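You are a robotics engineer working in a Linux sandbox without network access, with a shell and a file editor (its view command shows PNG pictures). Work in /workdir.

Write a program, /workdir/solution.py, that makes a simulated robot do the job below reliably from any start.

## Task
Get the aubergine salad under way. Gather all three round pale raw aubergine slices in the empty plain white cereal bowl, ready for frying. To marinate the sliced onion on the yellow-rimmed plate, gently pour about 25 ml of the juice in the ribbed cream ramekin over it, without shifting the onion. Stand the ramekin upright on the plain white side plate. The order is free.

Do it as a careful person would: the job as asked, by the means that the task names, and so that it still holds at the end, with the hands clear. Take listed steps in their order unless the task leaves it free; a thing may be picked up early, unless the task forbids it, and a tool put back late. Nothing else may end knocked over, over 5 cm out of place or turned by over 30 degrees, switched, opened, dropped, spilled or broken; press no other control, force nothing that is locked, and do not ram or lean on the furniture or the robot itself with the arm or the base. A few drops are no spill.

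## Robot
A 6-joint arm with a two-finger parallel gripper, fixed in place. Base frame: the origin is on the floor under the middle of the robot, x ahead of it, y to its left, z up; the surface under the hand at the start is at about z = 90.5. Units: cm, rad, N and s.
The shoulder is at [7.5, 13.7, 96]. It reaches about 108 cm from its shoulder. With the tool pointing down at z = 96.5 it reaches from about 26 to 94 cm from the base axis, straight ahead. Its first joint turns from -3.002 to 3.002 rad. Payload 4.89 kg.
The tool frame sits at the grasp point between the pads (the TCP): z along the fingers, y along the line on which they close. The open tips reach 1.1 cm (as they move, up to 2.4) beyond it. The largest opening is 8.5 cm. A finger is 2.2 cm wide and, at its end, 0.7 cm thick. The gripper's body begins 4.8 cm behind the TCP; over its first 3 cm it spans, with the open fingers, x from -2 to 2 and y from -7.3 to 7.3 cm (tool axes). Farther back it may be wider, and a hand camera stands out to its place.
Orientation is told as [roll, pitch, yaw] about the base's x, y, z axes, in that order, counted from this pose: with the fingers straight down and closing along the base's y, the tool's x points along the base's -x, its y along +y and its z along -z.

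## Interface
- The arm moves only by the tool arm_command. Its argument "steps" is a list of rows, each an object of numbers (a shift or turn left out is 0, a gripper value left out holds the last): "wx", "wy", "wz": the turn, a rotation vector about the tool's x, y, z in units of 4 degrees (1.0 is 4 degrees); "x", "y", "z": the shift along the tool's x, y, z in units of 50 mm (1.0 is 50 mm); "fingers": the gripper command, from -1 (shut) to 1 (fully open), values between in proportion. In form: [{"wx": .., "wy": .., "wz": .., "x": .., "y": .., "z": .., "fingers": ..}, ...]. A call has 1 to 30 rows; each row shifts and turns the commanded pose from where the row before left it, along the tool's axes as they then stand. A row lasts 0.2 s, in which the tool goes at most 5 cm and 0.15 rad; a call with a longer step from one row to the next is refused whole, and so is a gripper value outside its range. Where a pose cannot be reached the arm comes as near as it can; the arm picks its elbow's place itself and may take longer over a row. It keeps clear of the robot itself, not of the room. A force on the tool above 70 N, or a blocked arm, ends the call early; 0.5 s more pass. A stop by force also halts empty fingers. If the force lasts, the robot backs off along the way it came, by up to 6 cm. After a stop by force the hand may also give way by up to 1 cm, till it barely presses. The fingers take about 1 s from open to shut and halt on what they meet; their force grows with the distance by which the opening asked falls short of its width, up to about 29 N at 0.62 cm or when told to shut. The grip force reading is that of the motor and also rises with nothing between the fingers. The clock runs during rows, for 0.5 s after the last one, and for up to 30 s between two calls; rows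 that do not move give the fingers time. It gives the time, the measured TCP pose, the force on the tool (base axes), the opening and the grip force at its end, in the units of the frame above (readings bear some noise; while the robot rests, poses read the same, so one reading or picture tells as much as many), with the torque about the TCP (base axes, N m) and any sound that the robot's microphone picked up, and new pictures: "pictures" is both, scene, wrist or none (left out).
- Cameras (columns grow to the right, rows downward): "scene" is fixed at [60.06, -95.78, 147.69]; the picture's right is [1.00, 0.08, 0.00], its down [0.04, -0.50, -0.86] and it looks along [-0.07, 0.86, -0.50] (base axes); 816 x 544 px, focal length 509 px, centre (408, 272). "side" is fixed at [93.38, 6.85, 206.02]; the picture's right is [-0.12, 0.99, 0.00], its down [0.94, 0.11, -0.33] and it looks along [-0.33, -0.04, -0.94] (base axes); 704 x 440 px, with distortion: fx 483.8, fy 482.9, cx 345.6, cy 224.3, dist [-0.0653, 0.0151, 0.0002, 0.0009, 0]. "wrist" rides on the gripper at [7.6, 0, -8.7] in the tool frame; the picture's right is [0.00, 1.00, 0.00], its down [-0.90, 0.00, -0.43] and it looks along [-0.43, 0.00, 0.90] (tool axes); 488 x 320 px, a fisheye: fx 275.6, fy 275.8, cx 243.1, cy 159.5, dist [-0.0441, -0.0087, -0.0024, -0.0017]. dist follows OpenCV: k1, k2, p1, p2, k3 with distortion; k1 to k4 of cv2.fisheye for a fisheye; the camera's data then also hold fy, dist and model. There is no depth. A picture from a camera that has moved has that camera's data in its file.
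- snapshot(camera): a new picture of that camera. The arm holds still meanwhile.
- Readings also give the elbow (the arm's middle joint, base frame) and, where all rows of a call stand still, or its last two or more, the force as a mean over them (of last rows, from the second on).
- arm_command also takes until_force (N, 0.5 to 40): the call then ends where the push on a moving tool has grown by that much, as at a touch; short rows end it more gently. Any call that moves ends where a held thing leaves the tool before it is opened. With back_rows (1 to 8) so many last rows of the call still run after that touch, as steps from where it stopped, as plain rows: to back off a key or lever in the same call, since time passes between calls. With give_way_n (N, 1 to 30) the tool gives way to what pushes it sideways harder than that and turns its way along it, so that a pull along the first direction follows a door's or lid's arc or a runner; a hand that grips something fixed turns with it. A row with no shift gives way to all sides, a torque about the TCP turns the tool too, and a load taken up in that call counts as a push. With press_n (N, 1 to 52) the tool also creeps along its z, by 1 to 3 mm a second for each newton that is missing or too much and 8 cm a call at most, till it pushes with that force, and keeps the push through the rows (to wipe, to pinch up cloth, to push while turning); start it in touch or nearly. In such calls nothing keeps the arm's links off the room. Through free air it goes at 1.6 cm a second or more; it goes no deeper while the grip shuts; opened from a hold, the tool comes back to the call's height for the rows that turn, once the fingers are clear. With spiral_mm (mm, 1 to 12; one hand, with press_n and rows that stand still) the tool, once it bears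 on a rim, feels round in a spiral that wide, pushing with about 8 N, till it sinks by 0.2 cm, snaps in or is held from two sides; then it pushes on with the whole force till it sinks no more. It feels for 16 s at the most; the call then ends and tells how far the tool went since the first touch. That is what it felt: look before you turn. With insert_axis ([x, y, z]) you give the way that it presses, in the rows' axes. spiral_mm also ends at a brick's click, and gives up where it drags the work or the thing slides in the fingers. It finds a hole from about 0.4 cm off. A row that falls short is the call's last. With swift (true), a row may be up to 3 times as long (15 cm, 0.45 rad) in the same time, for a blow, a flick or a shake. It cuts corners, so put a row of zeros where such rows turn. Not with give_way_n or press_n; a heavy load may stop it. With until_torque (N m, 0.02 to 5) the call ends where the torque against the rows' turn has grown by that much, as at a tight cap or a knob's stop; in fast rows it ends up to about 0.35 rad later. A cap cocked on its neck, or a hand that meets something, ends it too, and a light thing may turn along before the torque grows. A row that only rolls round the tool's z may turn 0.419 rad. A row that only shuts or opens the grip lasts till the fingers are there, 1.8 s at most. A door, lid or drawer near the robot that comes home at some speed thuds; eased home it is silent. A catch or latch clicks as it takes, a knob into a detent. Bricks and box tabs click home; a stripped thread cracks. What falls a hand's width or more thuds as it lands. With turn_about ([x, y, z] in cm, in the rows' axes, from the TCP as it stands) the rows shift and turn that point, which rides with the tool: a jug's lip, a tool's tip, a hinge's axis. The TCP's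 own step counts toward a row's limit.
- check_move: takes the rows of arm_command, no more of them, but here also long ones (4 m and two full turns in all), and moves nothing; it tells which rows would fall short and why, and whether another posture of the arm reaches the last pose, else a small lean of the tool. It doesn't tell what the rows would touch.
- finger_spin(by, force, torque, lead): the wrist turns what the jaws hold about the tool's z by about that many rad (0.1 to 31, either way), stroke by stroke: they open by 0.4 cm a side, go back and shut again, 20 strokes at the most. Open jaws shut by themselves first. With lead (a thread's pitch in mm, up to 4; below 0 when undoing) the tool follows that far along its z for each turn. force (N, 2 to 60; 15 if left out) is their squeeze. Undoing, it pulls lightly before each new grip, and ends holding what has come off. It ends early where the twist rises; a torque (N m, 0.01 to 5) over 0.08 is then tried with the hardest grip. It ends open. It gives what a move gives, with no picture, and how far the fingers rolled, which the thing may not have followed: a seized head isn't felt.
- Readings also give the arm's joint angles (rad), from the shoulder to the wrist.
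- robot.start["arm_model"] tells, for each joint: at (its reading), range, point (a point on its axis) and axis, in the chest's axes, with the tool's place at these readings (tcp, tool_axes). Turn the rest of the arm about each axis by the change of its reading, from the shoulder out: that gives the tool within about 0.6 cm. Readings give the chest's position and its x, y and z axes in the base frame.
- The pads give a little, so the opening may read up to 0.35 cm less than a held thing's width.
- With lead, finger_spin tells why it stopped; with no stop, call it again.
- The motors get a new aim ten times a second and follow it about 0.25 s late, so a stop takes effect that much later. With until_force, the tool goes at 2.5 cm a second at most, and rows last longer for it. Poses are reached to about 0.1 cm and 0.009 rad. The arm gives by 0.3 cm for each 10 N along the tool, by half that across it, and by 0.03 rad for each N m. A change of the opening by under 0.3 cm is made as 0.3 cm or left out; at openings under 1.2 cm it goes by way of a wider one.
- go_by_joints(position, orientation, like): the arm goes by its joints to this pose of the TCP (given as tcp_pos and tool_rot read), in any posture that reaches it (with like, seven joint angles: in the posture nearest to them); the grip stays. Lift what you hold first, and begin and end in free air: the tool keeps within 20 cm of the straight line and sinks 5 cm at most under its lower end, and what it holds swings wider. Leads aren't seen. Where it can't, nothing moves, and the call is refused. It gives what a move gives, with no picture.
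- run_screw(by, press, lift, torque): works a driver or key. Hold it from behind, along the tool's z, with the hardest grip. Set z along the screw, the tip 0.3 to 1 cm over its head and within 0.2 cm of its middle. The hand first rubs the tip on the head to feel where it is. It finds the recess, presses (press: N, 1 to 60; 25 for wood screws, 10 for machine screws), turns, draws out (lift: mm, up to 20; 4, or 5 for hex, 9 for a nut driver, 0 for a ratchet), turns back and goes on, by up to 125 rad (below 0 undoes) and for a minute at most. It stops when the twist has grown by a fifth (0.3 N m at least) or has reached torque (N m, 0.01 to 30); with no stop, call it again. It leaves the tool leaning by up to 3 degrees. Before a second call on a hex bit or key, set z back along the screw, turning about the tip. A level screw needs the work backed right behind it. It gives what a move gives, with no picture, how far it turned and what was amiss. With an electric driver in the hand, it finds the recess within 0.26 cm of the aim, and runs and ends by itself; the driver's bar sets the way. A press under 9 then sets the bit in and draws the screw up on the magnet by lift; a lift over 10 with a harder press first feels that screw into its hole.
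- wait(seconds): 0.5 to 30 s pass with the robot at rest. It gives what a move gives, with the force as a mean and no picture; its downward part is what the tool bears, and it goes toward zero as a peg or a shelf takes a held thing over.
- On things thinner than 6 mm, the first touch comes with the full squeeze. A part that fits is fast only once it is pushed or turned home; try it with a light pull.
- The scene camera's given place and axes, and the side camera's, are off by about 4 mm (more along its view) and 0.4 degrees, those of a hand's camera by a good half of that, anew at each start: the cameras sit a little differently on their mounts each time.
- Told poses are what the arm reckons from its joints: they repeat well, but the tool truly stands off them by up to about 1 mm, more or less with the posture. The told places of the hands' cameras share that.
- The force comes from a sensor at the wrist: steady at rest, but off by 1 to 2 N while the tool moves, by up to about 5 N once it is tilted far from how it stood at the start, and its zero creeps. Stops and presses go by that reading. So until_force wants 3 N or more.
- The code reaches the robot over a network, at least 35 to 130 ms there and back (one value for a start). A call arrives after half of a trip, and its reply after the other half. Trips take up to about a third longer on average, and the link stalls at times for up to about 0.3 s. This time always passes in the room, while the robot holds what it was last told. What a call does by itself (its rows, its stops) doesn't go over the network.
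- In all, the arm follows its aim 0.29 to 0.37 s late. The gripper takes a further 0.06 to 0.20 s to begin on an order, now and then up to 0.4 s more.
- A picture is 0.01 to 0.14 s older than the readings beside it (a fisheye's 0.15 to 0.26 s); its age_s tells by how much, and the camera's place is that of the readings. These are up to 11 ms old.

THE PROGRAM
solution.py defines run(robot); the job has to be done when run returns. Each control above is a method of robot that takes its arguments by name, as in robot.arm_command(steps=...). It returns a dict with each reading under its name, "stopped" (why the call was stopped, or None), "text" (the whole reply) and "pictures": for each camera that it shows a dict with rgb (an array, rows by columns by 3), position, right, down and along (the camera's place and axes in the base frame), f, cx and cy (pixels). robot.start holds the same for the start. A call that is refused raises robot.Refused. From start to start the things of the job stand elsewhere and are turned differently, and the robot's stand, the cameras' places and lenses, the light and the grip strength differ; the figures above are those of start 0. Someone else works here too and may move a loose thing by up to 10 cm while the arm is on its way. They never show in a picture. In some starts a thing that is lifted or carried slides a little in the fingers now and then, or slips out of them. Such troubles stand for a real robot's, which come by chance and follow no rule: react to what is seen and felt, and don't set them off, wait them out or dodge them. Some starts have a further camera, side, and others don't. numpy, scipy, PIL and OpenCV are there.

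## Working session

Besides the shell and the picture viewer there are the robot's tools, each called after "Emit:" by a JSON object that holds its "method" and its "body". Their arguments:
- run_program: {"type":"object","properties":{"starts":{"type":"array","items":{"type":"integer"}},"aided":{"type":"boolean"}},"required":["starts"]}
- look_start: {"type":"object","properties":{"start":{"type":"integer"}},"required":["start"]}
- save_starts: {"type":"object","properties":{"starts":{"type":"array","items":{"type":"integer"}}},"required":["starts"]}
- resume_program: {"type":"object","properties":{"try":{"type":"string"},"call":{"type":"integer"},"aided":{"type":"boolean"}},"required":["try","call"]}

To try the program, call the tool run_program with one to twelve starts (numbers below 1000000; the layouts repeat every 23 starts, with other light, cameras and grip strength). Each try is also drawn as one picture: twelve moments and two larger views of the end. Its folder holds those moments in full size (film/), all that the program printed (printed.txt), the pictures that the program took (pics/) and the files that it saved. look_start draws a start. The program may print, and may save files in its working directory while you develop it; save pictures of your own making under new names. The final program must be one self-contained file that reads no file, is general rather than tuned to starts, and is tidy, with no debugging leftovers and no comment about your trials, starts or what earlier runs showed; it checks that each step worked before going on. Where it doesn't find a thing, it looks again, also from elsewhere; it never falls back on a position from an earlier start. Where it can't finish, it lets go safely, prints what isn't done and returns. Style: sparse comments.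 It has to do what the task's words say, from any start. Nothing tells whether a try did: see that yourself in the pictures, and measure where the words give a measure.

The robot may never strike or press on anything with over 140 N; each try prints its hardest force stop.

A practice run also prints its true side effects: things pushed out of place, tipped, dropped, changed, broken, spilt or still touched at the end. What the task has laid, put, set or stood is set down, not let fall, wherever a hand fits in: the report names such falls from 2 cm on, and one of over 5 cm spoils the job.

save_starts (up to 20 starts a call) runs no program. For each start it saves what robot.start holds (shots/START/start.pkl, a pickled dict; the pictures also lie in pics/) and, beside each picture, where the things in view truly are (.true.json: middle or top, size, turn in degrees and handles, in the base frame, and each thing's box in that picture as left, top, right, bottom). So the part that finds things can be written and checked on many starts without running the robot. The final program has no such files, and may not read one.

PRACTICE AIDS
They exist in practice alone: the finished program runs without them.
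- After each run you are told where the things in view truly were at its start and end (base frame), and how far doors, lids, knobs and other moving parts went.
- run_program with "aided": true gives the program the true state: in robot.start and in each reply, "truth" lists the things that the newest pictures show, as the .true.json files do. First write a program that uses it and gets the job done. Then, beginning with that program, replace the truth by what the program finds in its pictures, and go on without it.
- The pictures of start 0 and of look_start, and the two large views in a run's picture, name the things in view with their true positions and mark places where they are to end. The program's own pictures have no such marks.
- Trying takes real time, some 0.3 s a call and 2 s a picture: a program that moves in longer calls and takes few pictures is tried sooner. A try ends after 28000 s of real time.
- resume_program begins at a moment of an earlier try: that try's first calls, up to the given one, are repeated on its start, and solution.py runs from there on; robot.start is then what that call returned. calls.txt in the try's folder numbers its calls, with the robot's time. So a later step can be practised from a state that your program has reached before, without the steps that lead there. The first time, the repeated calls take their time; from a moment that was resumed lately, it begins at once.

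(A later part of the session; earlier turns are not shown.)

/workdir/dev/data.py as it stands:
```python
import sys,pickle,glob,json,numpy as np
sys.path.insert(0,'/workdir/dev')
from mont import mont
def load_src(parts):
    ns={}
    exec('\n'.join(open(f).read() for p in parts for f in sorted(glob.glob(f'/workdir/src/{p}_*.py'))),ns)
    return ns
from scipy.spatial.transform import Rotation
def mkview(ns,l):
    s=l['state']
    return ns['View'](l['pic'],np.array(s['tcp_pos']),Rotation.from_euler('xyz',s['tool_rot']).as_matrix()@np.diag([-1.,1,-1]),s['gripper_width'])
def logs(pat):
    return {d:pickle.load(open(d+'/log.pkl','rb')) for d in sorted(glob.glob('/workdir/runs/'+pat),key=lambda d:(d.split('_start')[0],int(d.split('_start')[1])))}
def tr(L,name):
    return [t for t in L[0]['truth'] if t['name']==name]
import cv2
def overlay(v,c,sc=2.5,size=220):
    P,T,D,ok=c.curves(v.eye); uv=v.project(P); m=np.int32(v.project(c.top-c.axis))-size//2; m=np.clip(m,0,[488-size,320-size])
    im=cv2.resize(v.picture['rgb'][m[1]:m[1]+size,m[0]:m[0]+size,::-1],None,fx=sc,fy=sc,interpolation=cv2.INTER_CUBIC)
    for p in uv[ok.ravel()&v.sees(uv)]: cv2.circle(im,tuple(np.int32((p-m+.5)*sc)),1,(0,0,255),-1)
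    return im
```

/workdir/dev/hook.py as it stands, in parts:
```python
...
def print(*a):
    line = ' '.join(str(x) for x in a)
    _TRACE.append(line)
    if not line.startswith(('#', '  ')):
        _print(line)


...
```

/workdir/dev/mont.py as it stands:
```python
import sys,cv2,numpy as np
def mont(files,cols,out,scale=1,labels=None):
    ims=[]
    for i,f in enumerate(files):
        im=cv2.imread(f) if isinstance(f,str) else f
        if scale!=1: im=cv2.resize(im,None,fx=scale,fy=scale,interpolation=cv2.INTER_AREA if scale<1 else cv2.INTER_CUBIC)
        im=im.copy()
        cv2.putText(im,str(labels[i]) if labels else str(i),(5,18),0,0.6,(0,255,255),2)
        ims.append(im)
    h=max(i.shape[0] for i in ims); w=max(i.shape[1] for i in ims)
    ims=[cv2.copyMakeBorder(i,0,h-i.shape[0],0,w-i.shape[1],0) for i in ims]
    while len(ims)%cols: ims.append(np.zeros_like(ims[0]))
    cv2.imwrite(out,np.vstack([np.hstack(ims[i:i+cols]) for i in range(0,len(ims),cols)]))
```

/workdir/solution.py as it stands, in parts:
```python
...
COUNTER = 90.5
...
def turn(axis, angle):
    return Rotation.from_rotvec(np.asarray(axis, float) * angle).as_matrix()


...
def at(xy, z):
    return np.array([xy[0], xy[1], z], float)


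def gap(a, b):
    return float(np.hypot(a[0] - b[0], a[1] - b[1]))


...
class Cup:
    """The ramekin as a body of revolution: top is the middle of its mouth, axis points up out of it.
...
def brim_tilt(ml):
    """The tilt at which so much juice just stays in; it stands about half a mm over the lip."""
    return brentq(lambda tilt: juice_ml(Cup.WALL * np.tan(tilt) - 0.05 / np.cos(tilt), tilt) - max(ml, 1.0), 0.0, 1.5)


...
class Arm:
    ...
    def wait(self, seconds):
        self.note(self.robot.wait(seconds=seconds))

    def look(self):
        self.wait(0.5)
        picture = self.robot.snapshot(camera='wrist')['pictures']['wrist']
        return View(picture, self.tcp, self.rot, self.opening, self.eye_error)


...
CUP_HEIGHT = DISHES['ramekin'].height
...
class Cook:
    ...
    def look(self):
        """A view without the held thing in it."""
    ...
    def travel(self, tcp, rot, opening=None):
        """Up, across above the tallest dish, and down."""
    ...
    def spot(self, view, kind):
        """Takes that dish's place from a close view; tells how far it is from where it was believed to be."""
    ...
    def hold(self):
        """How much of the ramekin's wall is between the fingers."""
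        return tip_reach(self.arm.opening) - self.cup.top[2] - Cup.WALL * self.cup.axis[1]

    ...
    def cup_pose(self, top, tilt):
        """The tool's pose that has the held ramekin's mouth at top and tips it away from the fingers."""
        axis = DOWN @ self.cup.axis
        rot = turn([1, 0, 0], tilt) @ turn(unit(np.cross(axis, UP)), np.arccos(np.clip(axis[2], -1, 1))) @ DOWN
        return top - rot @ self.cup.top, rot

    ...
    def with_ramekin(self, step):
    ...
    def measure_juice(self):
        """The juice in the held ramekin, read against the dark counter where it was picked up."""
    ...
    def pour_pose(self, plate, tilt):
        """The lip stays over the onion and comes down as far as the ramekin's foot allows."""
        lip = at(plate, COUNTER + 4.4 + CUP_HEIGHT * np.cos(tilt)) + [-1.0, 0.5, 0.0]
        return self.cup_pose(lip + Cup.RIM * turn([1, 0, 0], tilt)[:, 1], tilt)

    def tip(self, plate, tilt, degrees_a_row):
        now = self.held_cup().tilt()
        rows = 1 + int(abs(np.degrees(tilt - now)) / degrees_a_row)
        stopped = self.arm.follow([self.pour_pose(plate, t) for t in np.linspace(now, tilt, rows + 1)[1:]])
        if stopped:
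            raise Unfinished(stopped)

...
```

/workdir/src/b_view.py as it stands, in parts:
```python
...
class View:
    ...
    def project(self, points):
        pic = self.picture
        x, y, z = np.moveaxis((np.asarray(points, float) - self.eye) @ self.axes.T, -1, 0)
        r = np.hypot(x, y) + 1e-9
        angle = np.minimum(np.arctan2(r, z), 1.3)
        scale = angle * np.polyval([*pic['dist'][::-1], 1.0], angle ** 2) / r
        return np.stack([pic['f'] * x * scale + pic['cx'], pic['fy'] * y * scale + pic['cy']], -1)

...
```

View /workdir/dev/a.png

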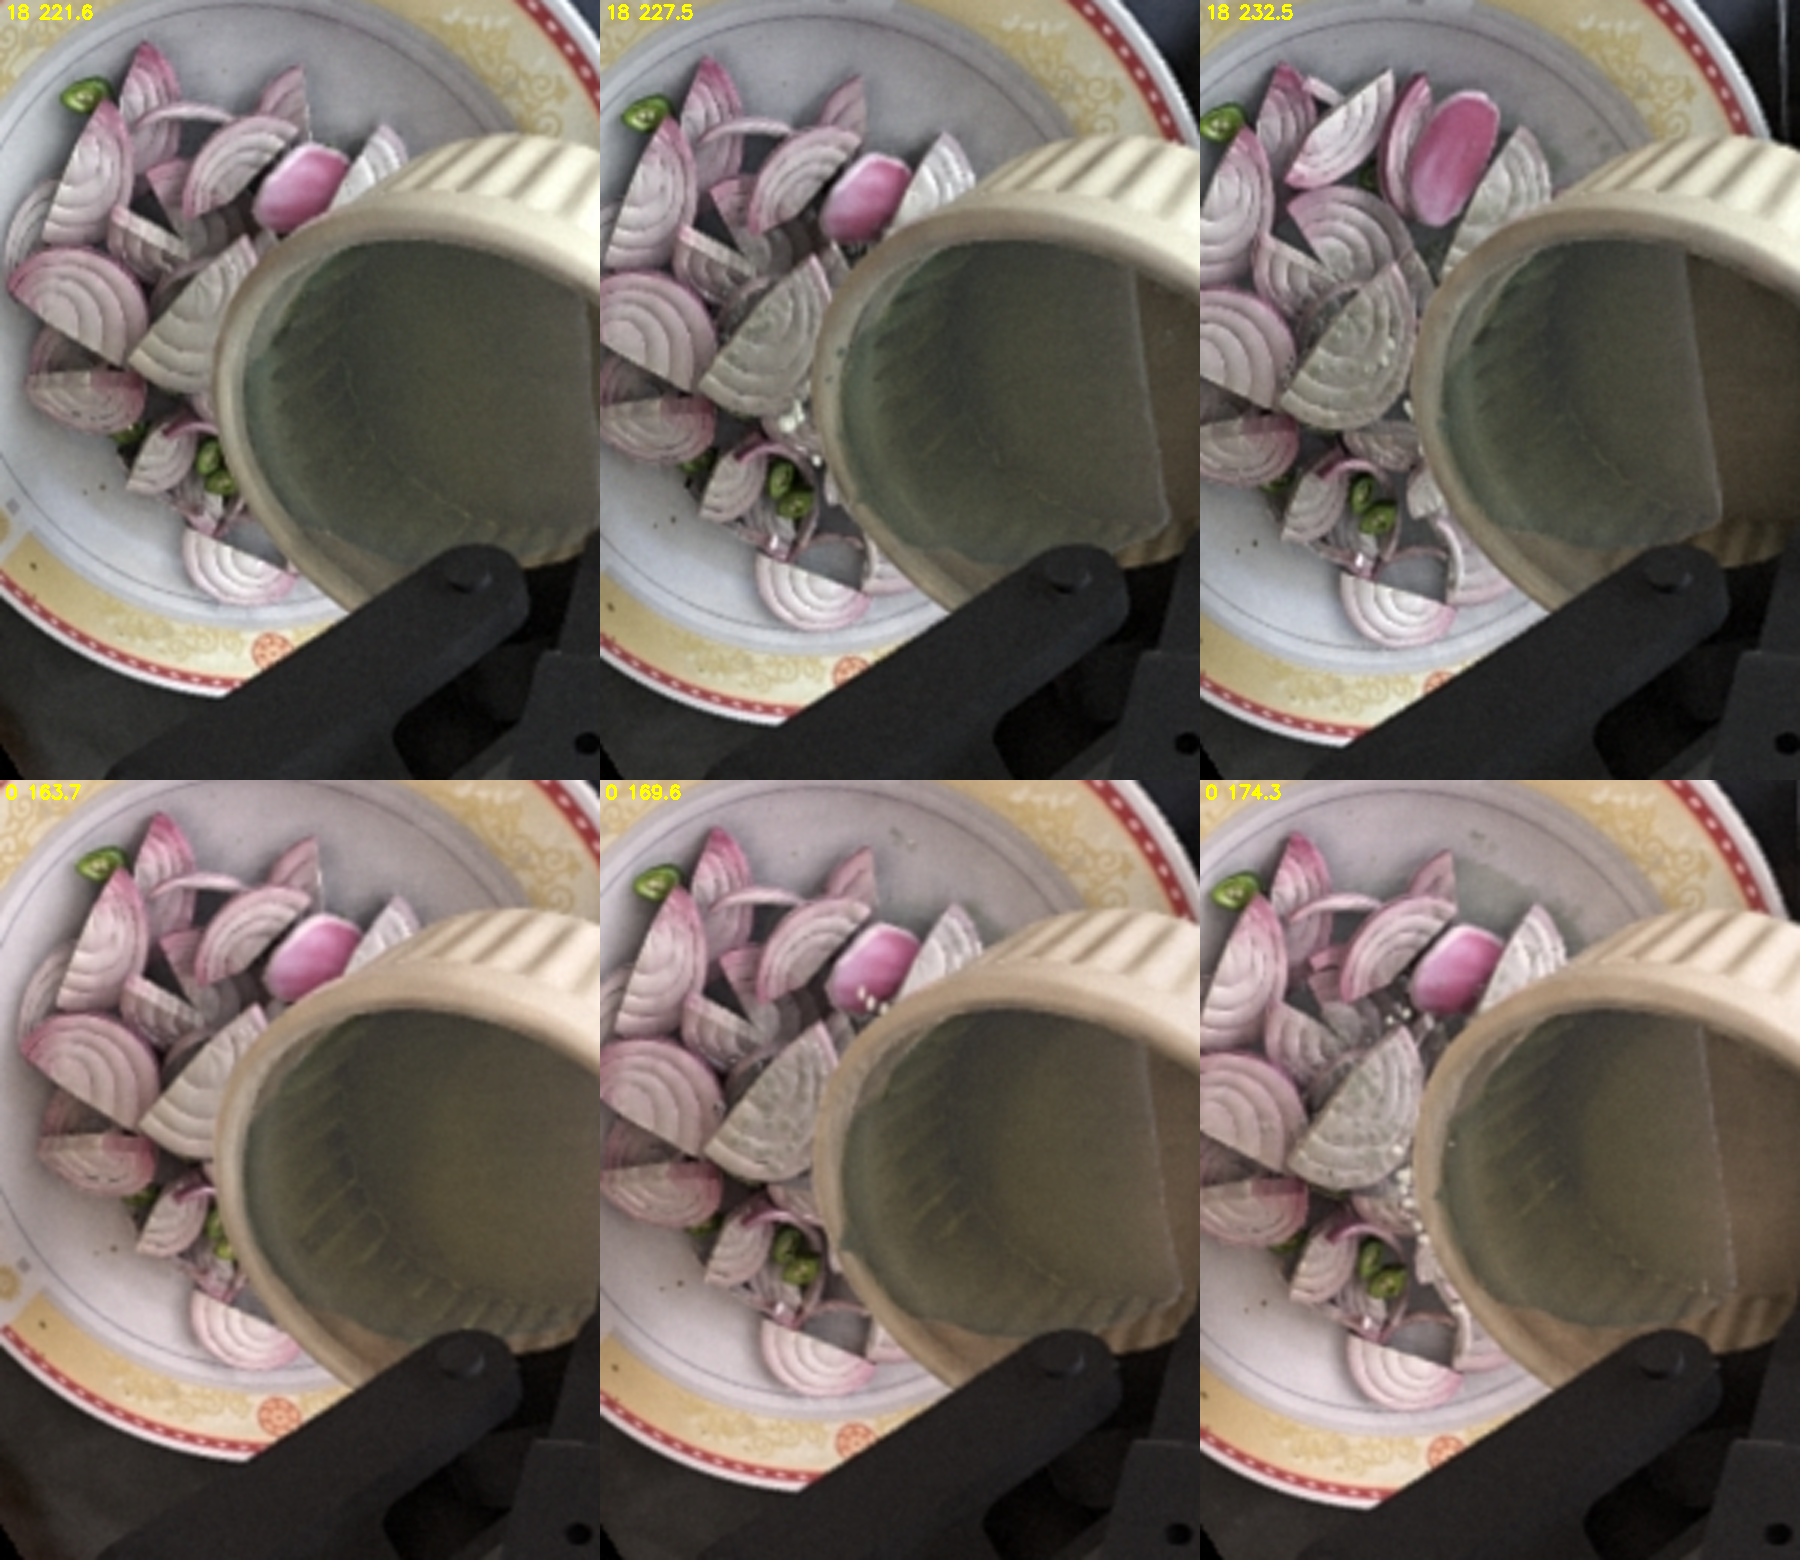

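```bash
cd /workdir; sed -n 120,130p runs/008_start18/calls.txt | cut -c1-160; cat > dev/x1.py <<'E'


def _run(robot):
    cook = Cook(robot)
    arm = cook.arm
    cook.held = 'ramekin'
    cook.cup = Cup([-0.14, -4.06, 0.42], [np.radians(-0.49), np.radians(-2.13), -1.0], 2.569)
    cook.home = np.array([52.62, -5.93, 95.1])
    cook.first_hold = cook.hold()
    plate = cook.dishes['onion plate'] = np.array([87.9, -2.13])

    def see(tag):
        r = robot.snapshot(camera='wrist')
        red = [(t['centre'], t['tilt']) for t in r['truth'] if t['name'] == 'red onion piece' and t.get('size') == [3.2, 2.3, 0.6]]
        print(tag, robot.last['time_s'], red)

    cook.travel(*cook.pour_pose(plate, 0.0))
    for ml in (51, 47, 43):
        cook.tip(plate, brim_tilt(ml) - 0.09, 2.0)
        see('before')
        cook.tip(plate, brim_tilt(ml), 1.0)
        arm.wait(1.0)
        cook.tip(plate, brim_tilt(ml) - 0.09, 2.0)
        for k in range(5):
            see('after')
            arm.wait(0.5 + k)
E
cat src/*.py dev/hook.py dev/x1.py > solution.py
```

```text
120 198.4 s arm_command
121 200.1 s arm_command
122 202.1 s arm_command
123 203.2 s arm_command
124 204.6 s wait
125 205.6 s wait
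126 205.7 s snapshot
127 208.4 s arm_command
128 213.5 s arm_command
129 215.4 s arm_command
130 216.4 s wait
```

Emit:
{"method": "resume_program", "body": {"try": "008_start18", "call": 126, "aided": true}}

```text
start 18: the program ran to its end; ended at 282 s after 48 calls; force stops 0; side effects: ramekin is still touched; picture: runs/009_start18/film.png
truly, at the start (base frame, cm): raw aubergine slice middle [69.4, 20.3, 90.8], turned -78.0 degrees; cereal bowl middle [60.8, 47.5, 93.9], turned -40.0 degrees; raw aubergine slice middle [62.9, -12.2, 90.8], turned 54.0 degrees; raw aubergine slice middle [49.7, 9.6, 90.8], turned 130.0 degrees; ramekin middle [52.5, -6.0, 92.8], turned -79.0 degrees; yellow-rimmed plate middle [87.8, -2.2, 91.8], turned -90.0 degrees; side plate middle [58.2, -30.1, 91.5], turned -16.0 degrees
truly, at the end (base frame, cm): raw aubergine slice middle [60.9, 47.4, 91.6], turned -78.0 degrees; cereal bowl middle [60.8, 47.5, 93.9], turned -40.0 degrees; raw aubergine slice middle [60.8, 47.6, 92.7], turned 54.0 degrees; raw aubergine slice middle [60.9, 47.5, 92.1], turned 128.0 degrees; ramekin middle [86.9, 3.1, 99.2], turned -75.0 degrees; yellow-rimmed plate middle [87.8, -2.2, 91.8], turned -90.0 degrees; side plate middle [58.2, -30.1, 91.5], turned -16.0 degrees; outer onion layer middle [88.3, -0.2, 92.6], turned 18.0 degrees; outer onion layer middle [85.2, 2.0, 91.9], turned -51.0 degrees; middle onion layer middle [85.0, 1.9, 91.9], turned -51.0 degrees; inner onion layer middle [84.8, 1.9, 91.9], turned -51.0 degrees; onion heart middle [84.5, 1.8, 91.9], turned -51.0 degrees; red onion piece middle [84.2, 0.5, 91.8], turned -123.0 degrees; onion heart middle [85.9, -2.6, 92.9], turned -65.0 degrees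; inner onion layer middle [86.3, -2.6, 92.9], turned -65.0 degrees; middle onion layer middle [86.5, -2.6, 92.9], turned -65.0 degrees
truly, parts that move: top drawer slides from 0 (shut) to 475 (open) mm: 0 at the start, 0 to 0 on the way, 0 at the end; second drawer slides from 0 (shut) to 475 (open) mm: 0 at the start, 0 to 0 on the way, 0 at the end
before 219.2 [([84.3, 0.5, 92.1], 40)]
after 224.0 [([84.3, 0.5, 92.1], 38)]
after 225.2 [([84.3, 0.5, 92.1], 38)]
after 227.2 [([84.3, 0.5, 92.1], 37)]
after 230.4 [([84.3, 0.5, 92.1], 36)]
after 234.5 [([84.2, 0.5, 92.1], 35)]
before 240.5 [([84.2, 0.5, 92.0], 34)]
after 245.3 [([84.2, 0.5, 92.0], 34)]
after 246.4 [([84.2, 0.5, 92.0], 33)]
after 248.5 [([84.2, 0.5, 92.0], 33)]
after 251.6 [([84.2, 0.5, 92.0], 32)]
after 255.8 [([84.2, 0.5, 91.9], 30)]
before 261.8 [([84.2, 0.5, 91.9], 29)]
after 266.5 [([84.2, 0.5, 91.9], 26)]
after 267.6 [([84.2, 0.5, 91.9], 26)]
after 269.8 [([84.2, 0.5, 91.9], 26)]
after 272.9 [([84.2, 0.5, 91.9], 26)]
after 277.0 [([84.2, 0.5, 91.8], 26)]
```

```bash
cd /workdir/dev; python3 - <<'E'
from data import *
L=pickle.load(open('/workdir/runs/009_start18/log.pkl','rb'))
ims=[];lab=[]
for base in (1,7,13):
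    c=lambda i: cv2.GaussianBlur(L[i]['pic']['rgb'][60:290,0:170,::-1].astype(np.float32),(0,0),1)
    ims.append(L[base]['pic']['rgb'][60:290,0:170,::-1]); lab.append(str(L[base]['state']['time_s']))
    for i in range(base+1,base+5):
        d=np.clip(128+3*(c(i)-c(i-1)),0,255).astype(np.uint8)
        ims.append(d); lab.append(str(L[i]['state']['time_s']))
mont(ims,5,'/workdir/dev/a.png',2,lab)
E
```

```text
(no output)
```

View /workdir/dev/a.png

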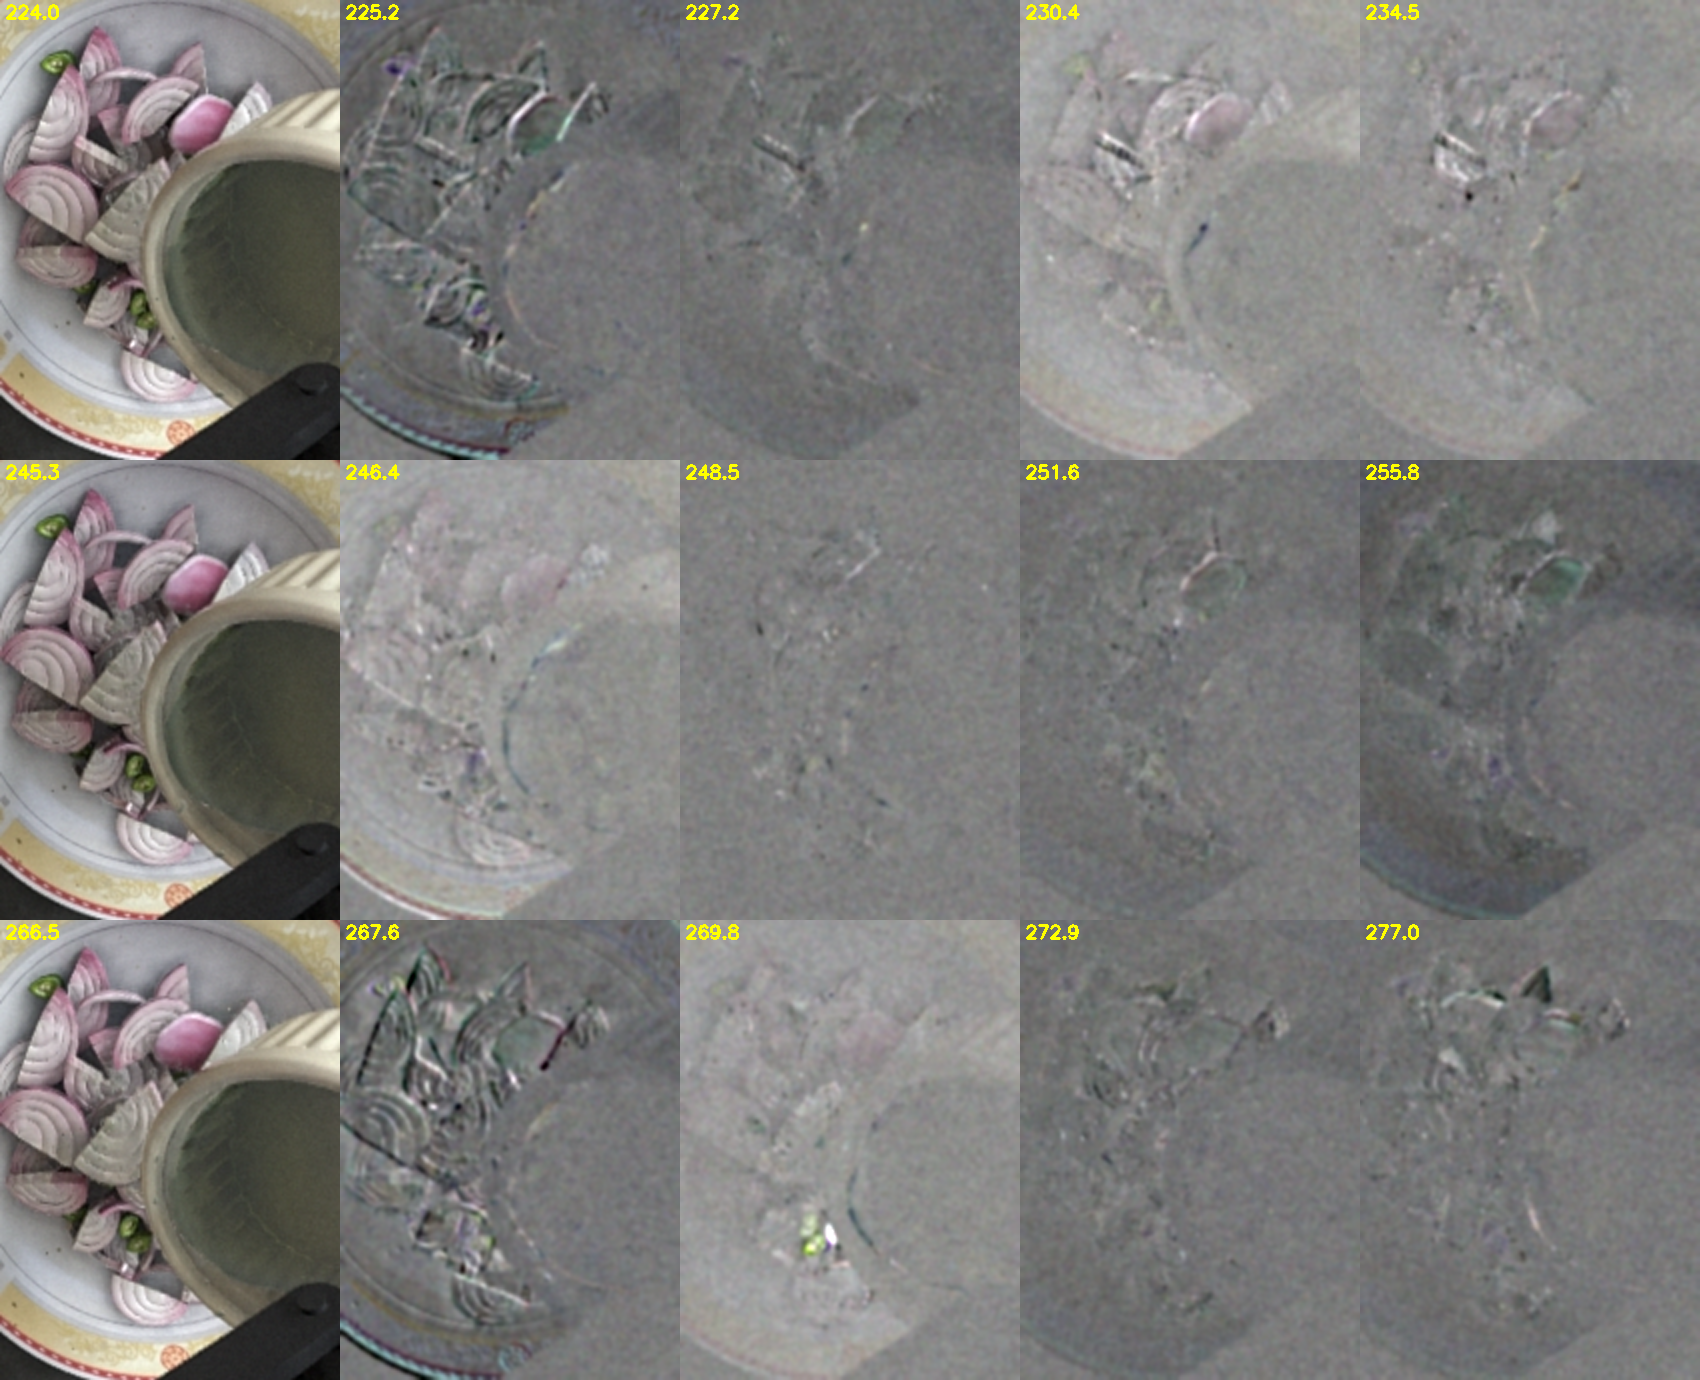

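```bash
cd /workdir; cat > dev/x1.py <<'E'


def _run(robot):
    cook = Cook(robot)
    arm = cook.arm
    cook.held = 'ramekin'
    cook.cup = Cup([-0.14, -4.06, 0.42], [np.radians(-0.49), np.radians(-2.13), -1.0], 2.569)
    cook.home = np.array([52.62, -5.93, 95.1])
    cook.first_hold = cook.hold()
    plate = cook.dishes['onion plate'] = np.array([87.9, -2.13])

    def see(tag):
        r = robot.snapshot(camera='wrist')
        red = [(t['centre'], t['tilt']) for t in r['truth'] if t['name'] == 'red onion piece' and t.get('size') == [3.2, 2.3, 0.6]]
        print(tag, robot.last['time_s'], red)

    eye = cook.cup_pose(at(plate + [1, 7], 114), 0.0)
    cook.travel(*eye)
    arm.wait(1)
    see('before')
    cook.travel(*cook.pour_pose(plate, 0.0))
    cook.tip(plate, brim_tilt(55) - 0.06, 2.0)
    print(robot.last['time_s'])
    cook.tip(plate, brim_tilt(30), 0.8)
    arm.wait(2.5)
    cook.tip(plate, 0, 3.0)
    cook.travel(*eye)
    arm.wait(1)
    for k in range(15):
        see('after')
        arm.wait(10)
    print(55 - cook.measure_juice())
E
cat src/*.py dev/hook.py dev/x1.py > solution.py
```

```text
(no output)
```

Emit:
{"method": "resume_program", "body": {"try": "008_start18", "call": 126, "aided": true}}

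```text
start 18: the program crashed; ended at 214 s after 3 calls; force stops 0; side effects: ramekin is still touched; picture: runs/010_start18/film.png
truly, at the start (base frame, cm): raw aubergine slice middle [69.4, 20.3, 90.8], turned -78.0 degrees; cereal bowl middle [60.8, 47.5, 93.9], turned -40.0 degrees; raw aubergine slice middle [62.9, -12.2, 90.8], turned 54.0 degrees; raw aubergine slice middle [49.7, 9.6, 90.8], turned 130.0 degrees; ramekin middle [52.5, -6.0, 92.8], turned -79.0 degrees; yellow-rimmed plate middle [87.8, -2.2, 91.8], turned -90.0 degrees; side plate middle [58.2, -30.1, 91.5], turned -16.0 degrees
truly, at the end (base frame, cm): cereal bowl middle [60.8, 47.5, 93.9], turned -40.0 degrees; raw aubergine slice middle [60.8, 47.6, 92.7], turned 54.0 degrees; ramekin middle [87.4, 4.5, 111.2], turned -77.0 degrees; yellow-rimmed plate middle [87.8, -2.2, 91.8], turned -90.0 degrees; side plate middle [58.2, -30.1, 91.5], turned -16.0 degrees; fried aubergine slice middle [89.7, 15.8, 94.1], turned -134.0 degrees; fried aubergine strip middle [86.9, 15.8, 93.9], turned 142.0 degrees; fried aubergine slice middle [91.3, 14.4, 93.7], turned -127.0 degrees; fried aubergine slice middle [86.2, 15.5, 93.6], turned 170.0 degrees; fried aubergine slice middle [90.4, 14.1, 93.3], turned 74.0 degrees; fried aubergine slice middle [88.4, 12.5, 92.6], turned 4.0 degrees; fried aubergine slice middle [88.5, 14.7, 93.1], turned -89.0 degrees; fried aubergine slice middle [84.7, 15.5, 93.4], turned -90.0 degrees; fried aubergine slice middle [87.6, 18.0, 94.3], turned 62.0 degrees; fried aubergine slice middle [88.1, 13.9, 92.8], turned 166.0 degrees; fried aubergine slice middle [88.9, 17.1, 93.7], turned 58.0 degrees
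Traceback (most recent call last):
  File "solution.py", line 995, in run
    _run(_Spy(robot))
    ~~~~^^^^^^^^^^^^^
  File "solution.py", line 1016, in _run
    cook.travel(*eye)
    ~~~~~~~~~~~^^^^^^
  File "solution.py", line 540, in travel
    arm.move(tcp, rot, step / 2 if gap(tcp, arm.tcp) < 2.5 else step, opening)
    ~~~~~~~~^^^^^^^^^^^^^^^^^^^^^^^^^^^^^^^^^^^^^^^^^^^^^^^^^^^^^^^^^^^^^^^^^^
  File "solution.py", line 464, in move
    raise Unfinished(stopped or f'{np.round(tcp)} is out of reach')
<run_path>.Unfinished: [ 89.   9. 114.] is out of reach
```

```bash
cd /workdir/dev; cat > heapdiff.py <<'E'
from data import *
L=pickle.load(open(f'/workdir/runs/{sys.argv[1]}/log.pkl','rb'))
ns=load_src('ab')
plate=np.array([float(a) for a in sys.argv[2].split(',')])
g=np.arange(-8,8,0.05); x,y=np.meshgrid(g,g,indexing='ij')
P=np.stack([x+plate[0]-1,y+plate[1],0*x+92.1],-1)
def plan(l):
    v=mkview(ns,l); return cv2.remap(l['pic']['rgb'][...,::-1].copy(),np.float32(v.project(P)),None,cv2.INTER_CUBIC)
L=[l for l in L if l['tag']!='measure_juice']
ims=[plan(L[0]),plan(L[1]),plan(L[-1])];lab=['before','after','last']
def c(l):
    a=cv2.GaussianBlur(plan(l).astype(np.float32),(0,0),2); return a/a.mean()*128
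for a,b in zip(L,L[1:]):
    ims.append(np.clip(128+3*(c(b)-c(a)),0,255).astype(np.uint8)); lab.append(str(b['state']['time_s']))
mont(ims,6,'/workdir/dev/a.png',0.9,lab)
E
python3 heapdiff.py 010_start18 87.9,-2.13
```

```text
Traceback (most recent call last):
  File "/workdir/dev/heapdiff.py", line 10, in <module>
    ims=[plan(L[0]),plan(L[1]),plan(L[-1])];lab=['before','after','last']
              ~^^^
IndexError: list index out of range
```

View /workdir/dev/a.png

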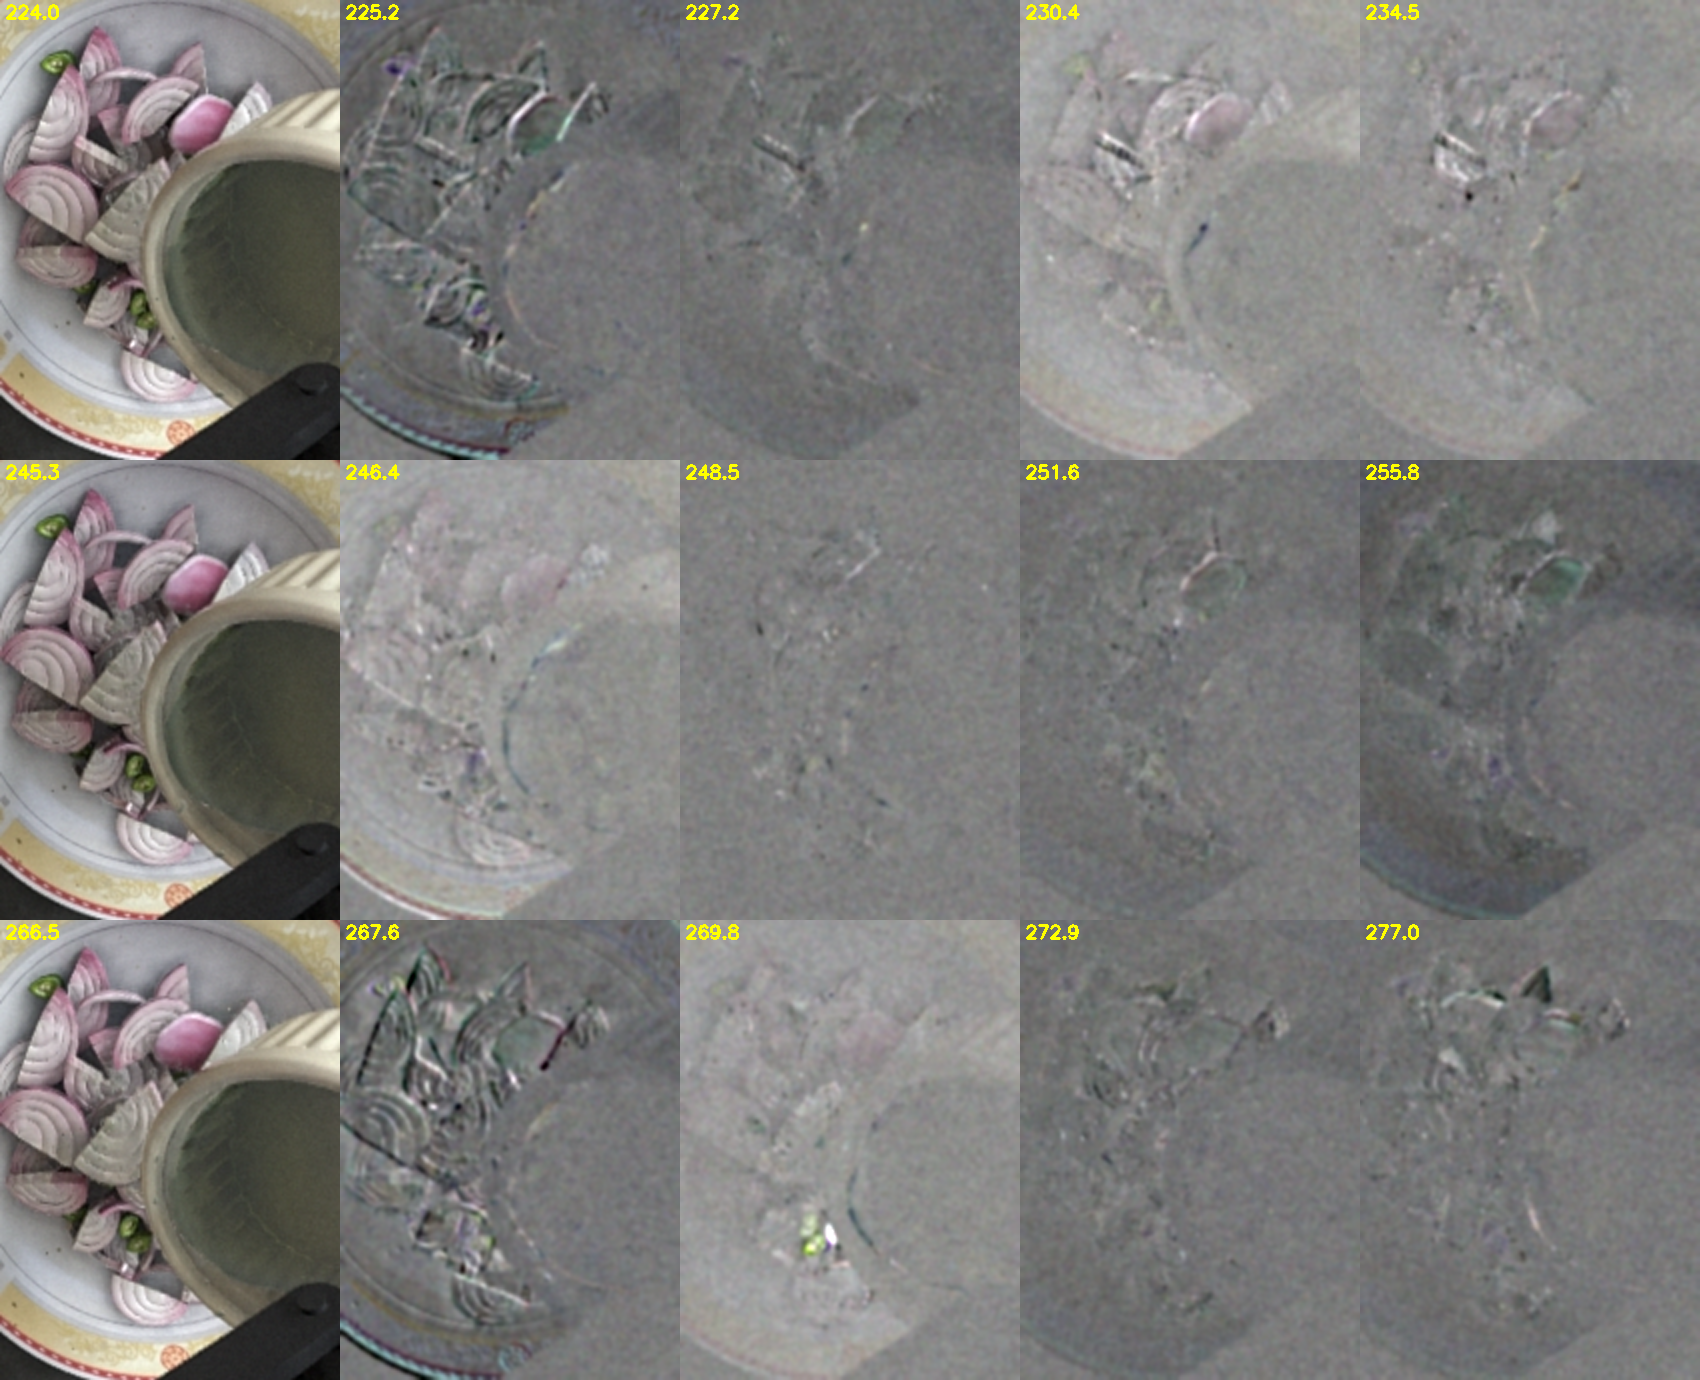

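```bash
cd /workdir; sed -i 's/at(plate + \[1, 7\], 114)/at(plate + [-2, -15], 106)/' dev/x1.py; cat src/*.py dev/hook.py dev/x1.py > solution.py
```

```text
(no output)
```

Emit:
{"method": "resume_program", "body": {"try": "008_start18", "call": 126, "aided": true}}

```text
start 18: the program ran to its end; ended at 411 s after 48 calls; force stops 0; side effects: onion heart tipped; onion layer tipped; onion layer tipped; onion layer tipped; chilli slice tipped; ramekin is still touched; picture: runs/011_start18/film.png
truly, at the start (base frame, cm): raw aubergine slice middle [69.4, 20.3, 90.8], turned -78.0 degrees; cereal bowl middle [60.8, 47.5, 93.9], turned -40.0 degrees; raw aubergine slice middle [62.9, -12.2, 90.8], turned 54.0 degrees; raw aubergine slice middle [49.7, 9.6, 90.8], turned 130.0 degrees; ramekin middle [52.5, -6.0, 92.8], turned -79.0 degrees; yellow-rimmed plate middle [87.8, -2.2, 91.8], turned -90.0 degrees; side plate middle [58.2, -30.1, 91.5], turned -16.0 degrees
truly, at the end (base frame, cm): cereal bowl middle [60.8, 47.5, 93.9], turned -40.0 degrees; raw aubergine slice middle [60.8, 47.6, 92.7], turned 54.0 degrees; ramekin middle [52.5, -5.9, 94.6], turned -77.0 degrees; yellow-rimmed plate middle [87.8, -2.2, 91.8], turned -90.0 degrees; side plate middle [58.2, -30.1, 91.5], turned -16.0 degrees; onion heart middle [82.2, -4.9, 92.0], turned -48.0 degrees; inner onion layer middle [82.5, -4.9, 92.0], turned -48.0 degrees; outer onion layer middle [83.2, -1.0, 92.0], turned 100.0 degrees; middle onion layer middle [82.7, -4.8, 91.9], turned -48.0 degrees; outer onion layer middle [83.0, -4.8, 91.9], turned -48.0 degrees; outer onion layer middle [83.6, -7.1, 91.5], turned 126.0 degrees; red onion piece middle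 [84.2, 0.5, 91.9], turned -126.0 degrees; outer onion layer middle [84.8, -3.7, 91.8], turned -163.0 degrees; outer onion layer middle [85.4, -5.7, 92.1], turned 42.0 degrees; middle onion layer middle [85.5, -6.0, 92.1], turned 42.0 degrees; inner onion layer middle [85.5, -6.3, 92.1], turned 42.0 degrees
before 214.8 []
223.9
after 242.1 []
after 252.7 []
after 263.4 []
after 274.0 []
after 284.6 []
after 295.2 []
after 305.8 []
after 316.4 []
after 327.1 []
after 337.7 []
after 348.3 []
after 358.9 []
after 369.5 []
after 380.1 []
after 390.7 []
21.991730133813576
```

```bash
cd /workdir/dev; python3 heapdiff.py 011_start18 87.9,-2.13
```

```text
(no output)
```

View /workdir/dev/a.png

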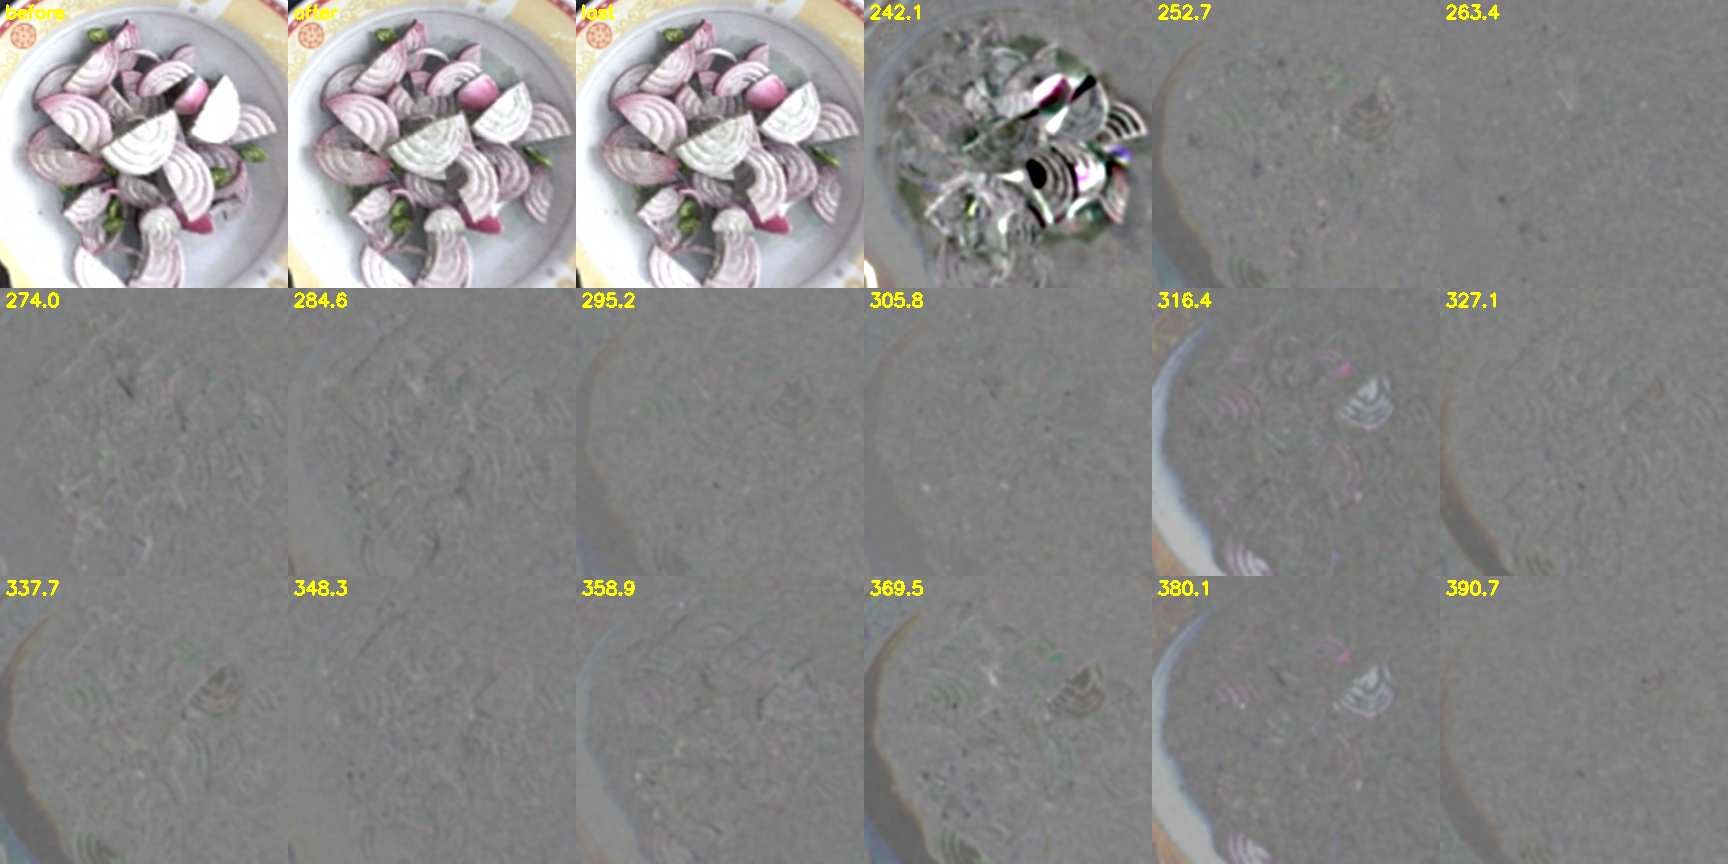

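```bash
cd /workdir; python3 - <<'E'
import json,glob,pickle
tab={}
for s in range(40):
    try:
        T=json.load(open(f'shots/{s}/pics/000_scene.true.json'))
    except Exception as e:
        print(s,e); continue
    T=T if isinstance(T,list) else T.get('things',T)
    d={t['name']:t['centre'][:2] for t in T}
    tab[s]=(d.get('ramekin'),d.get('yellow-rimmed plate'))
for s in range(23): print(s,tab[s],tab.get(s+23)==tab[s] if s+23 in tab else '')
open('dev/layouts.py','w').write('LAYOUTS = '+repr([tab[s][0] for s in range(23)])+'\n')
E
```

```text
0 ([58.5, 21.8], [82.8, 2.8]) True
1 ([43.1, 4.1], [77.8, 2.8]) True
2 ([63.3, -6.8], [82.8, 2.8]) True
3 ([45.0, 0.4], [77.8, 2.8]) True
4 ([55.4, 2.2], [82.8, 2.8]) True
5 ([57.3, -0.1], [82.8, 2.8]) True
6 ([58.5, 0.2], [82.8, -2.2]) True
7 ([52.0, 9.2], [77.8, 7.8]) True
8 ([59.2, -1.6], [82.8, 2.8]) True
9 ([45.3, 5.8], [77.8, 7.8]) True
10 ([47.2, -19.2], [77.8, -2.2]) True
11 ([43.9, 1.3], [77.8, 2.8]) True
12 ([69.3, -9.2], [87.8, -2.2]) True
13 ([50.3, -0.2], [87.8, 2.8]) True
14 ([51.3, 3.5], [82.8, 2.8]) True
15 ([63.2, -7.4], [82.8, -2.2]) True
16 ([56.9, 13.3], [77.8, 7.8]) True
17 ([68.5, 9.0], [87.8, 2.8]) 
18 ([52.5, -6.0], [87.8, -2.2]) 
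19 ([45.2, 11.5], [77.8, 7.8]) 
20 ([43.7, 1.0], [77.8, 2.8]) 
21 ([46.4, 9.4], [82.8, 2.8]) 
22 ([49.8, -5.7], [77.8, -2.2]) 
```

```bash
cd /workdir; cat > dev/x2.py <<'E'


def _run(robot):
    cook = Cook(robot)
    arm = cook.arm
    for t in robot.start['truth']:
        kind = {'ramekin': 'ramekin', 'yellow-rimmed plate': 'onion plate', 'cereal bowl': 'bowl', 'side plate': 'side plate'}.get(t['name'])
        if kind:
            cook.dishes[kind] = np.array(t['centre'][:2])
    layout = int(np.argmin([gap(cook.dishes['ramekin'], xy) for xy in LAYOUTS]))
    name, pace, off, high, hold = VARIANTS[layout % len(VARIANTS)]

    def pour_pose(plate, tilt):
        lip = at(plate, COUNTER + high + CUP_HEIGHT * np.cos(tilt)) + [*off, 0.0]
        return cook.cup_pose(lip + Cup.RIM * turn([1, 0, 0], tilt)[:, 1], tilt)
    cook.pour_pose = pour_pose

    def job():
        left = cook.measure_juice()
        eye = cook.cup_pose(at(cook.dishes['onion plate'] + [-2, -15], 106), 0.0)
        cook.travel(*eye)
        cook.spot(cook.look(), 'onion plate')
        plate = cook.dishes['onion plate']
        cook.travel(*cook.pour_pose(plate, 0.0))
        begin, end = brim_tilt(left), brim_tilt(left - 25)
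        cook.tip(plate, begin - 0.05, 2.0)
        cook.look()
        cook.tip(plate, (begin + end) / 2, pace)
        robot.snapshot(camera='scene')
        cook.tip(plate, end, pace)
        arm.wait(hold)
        cook.tip(plate, 0.0, 2.5)
        cook.travel(*eye)
        cook.look()
        print(name, 'plate', plate, 'had', round(left, 1), 'poured', round(left - cook.measure_juice(), 1))
    cook.with_ramekin(job)
E
cat > dev/v.py <<'E'
VARIANTS = [('slow', 0.1, (-1, 0.5), 4.4, 3), ('high', 0.4, (-1, 0.5), 7.4, 3), ('bare', 0.4, (-4.5, 6.0), 4.4, 3), ('far', 0.4, (-1.5, -3.5), 4.4, 3)]
E
cat src/*.py dev/hook.py dev/layouts.py dev/v.py dev/x2.py > solution.py
```

```text
(no output)
```

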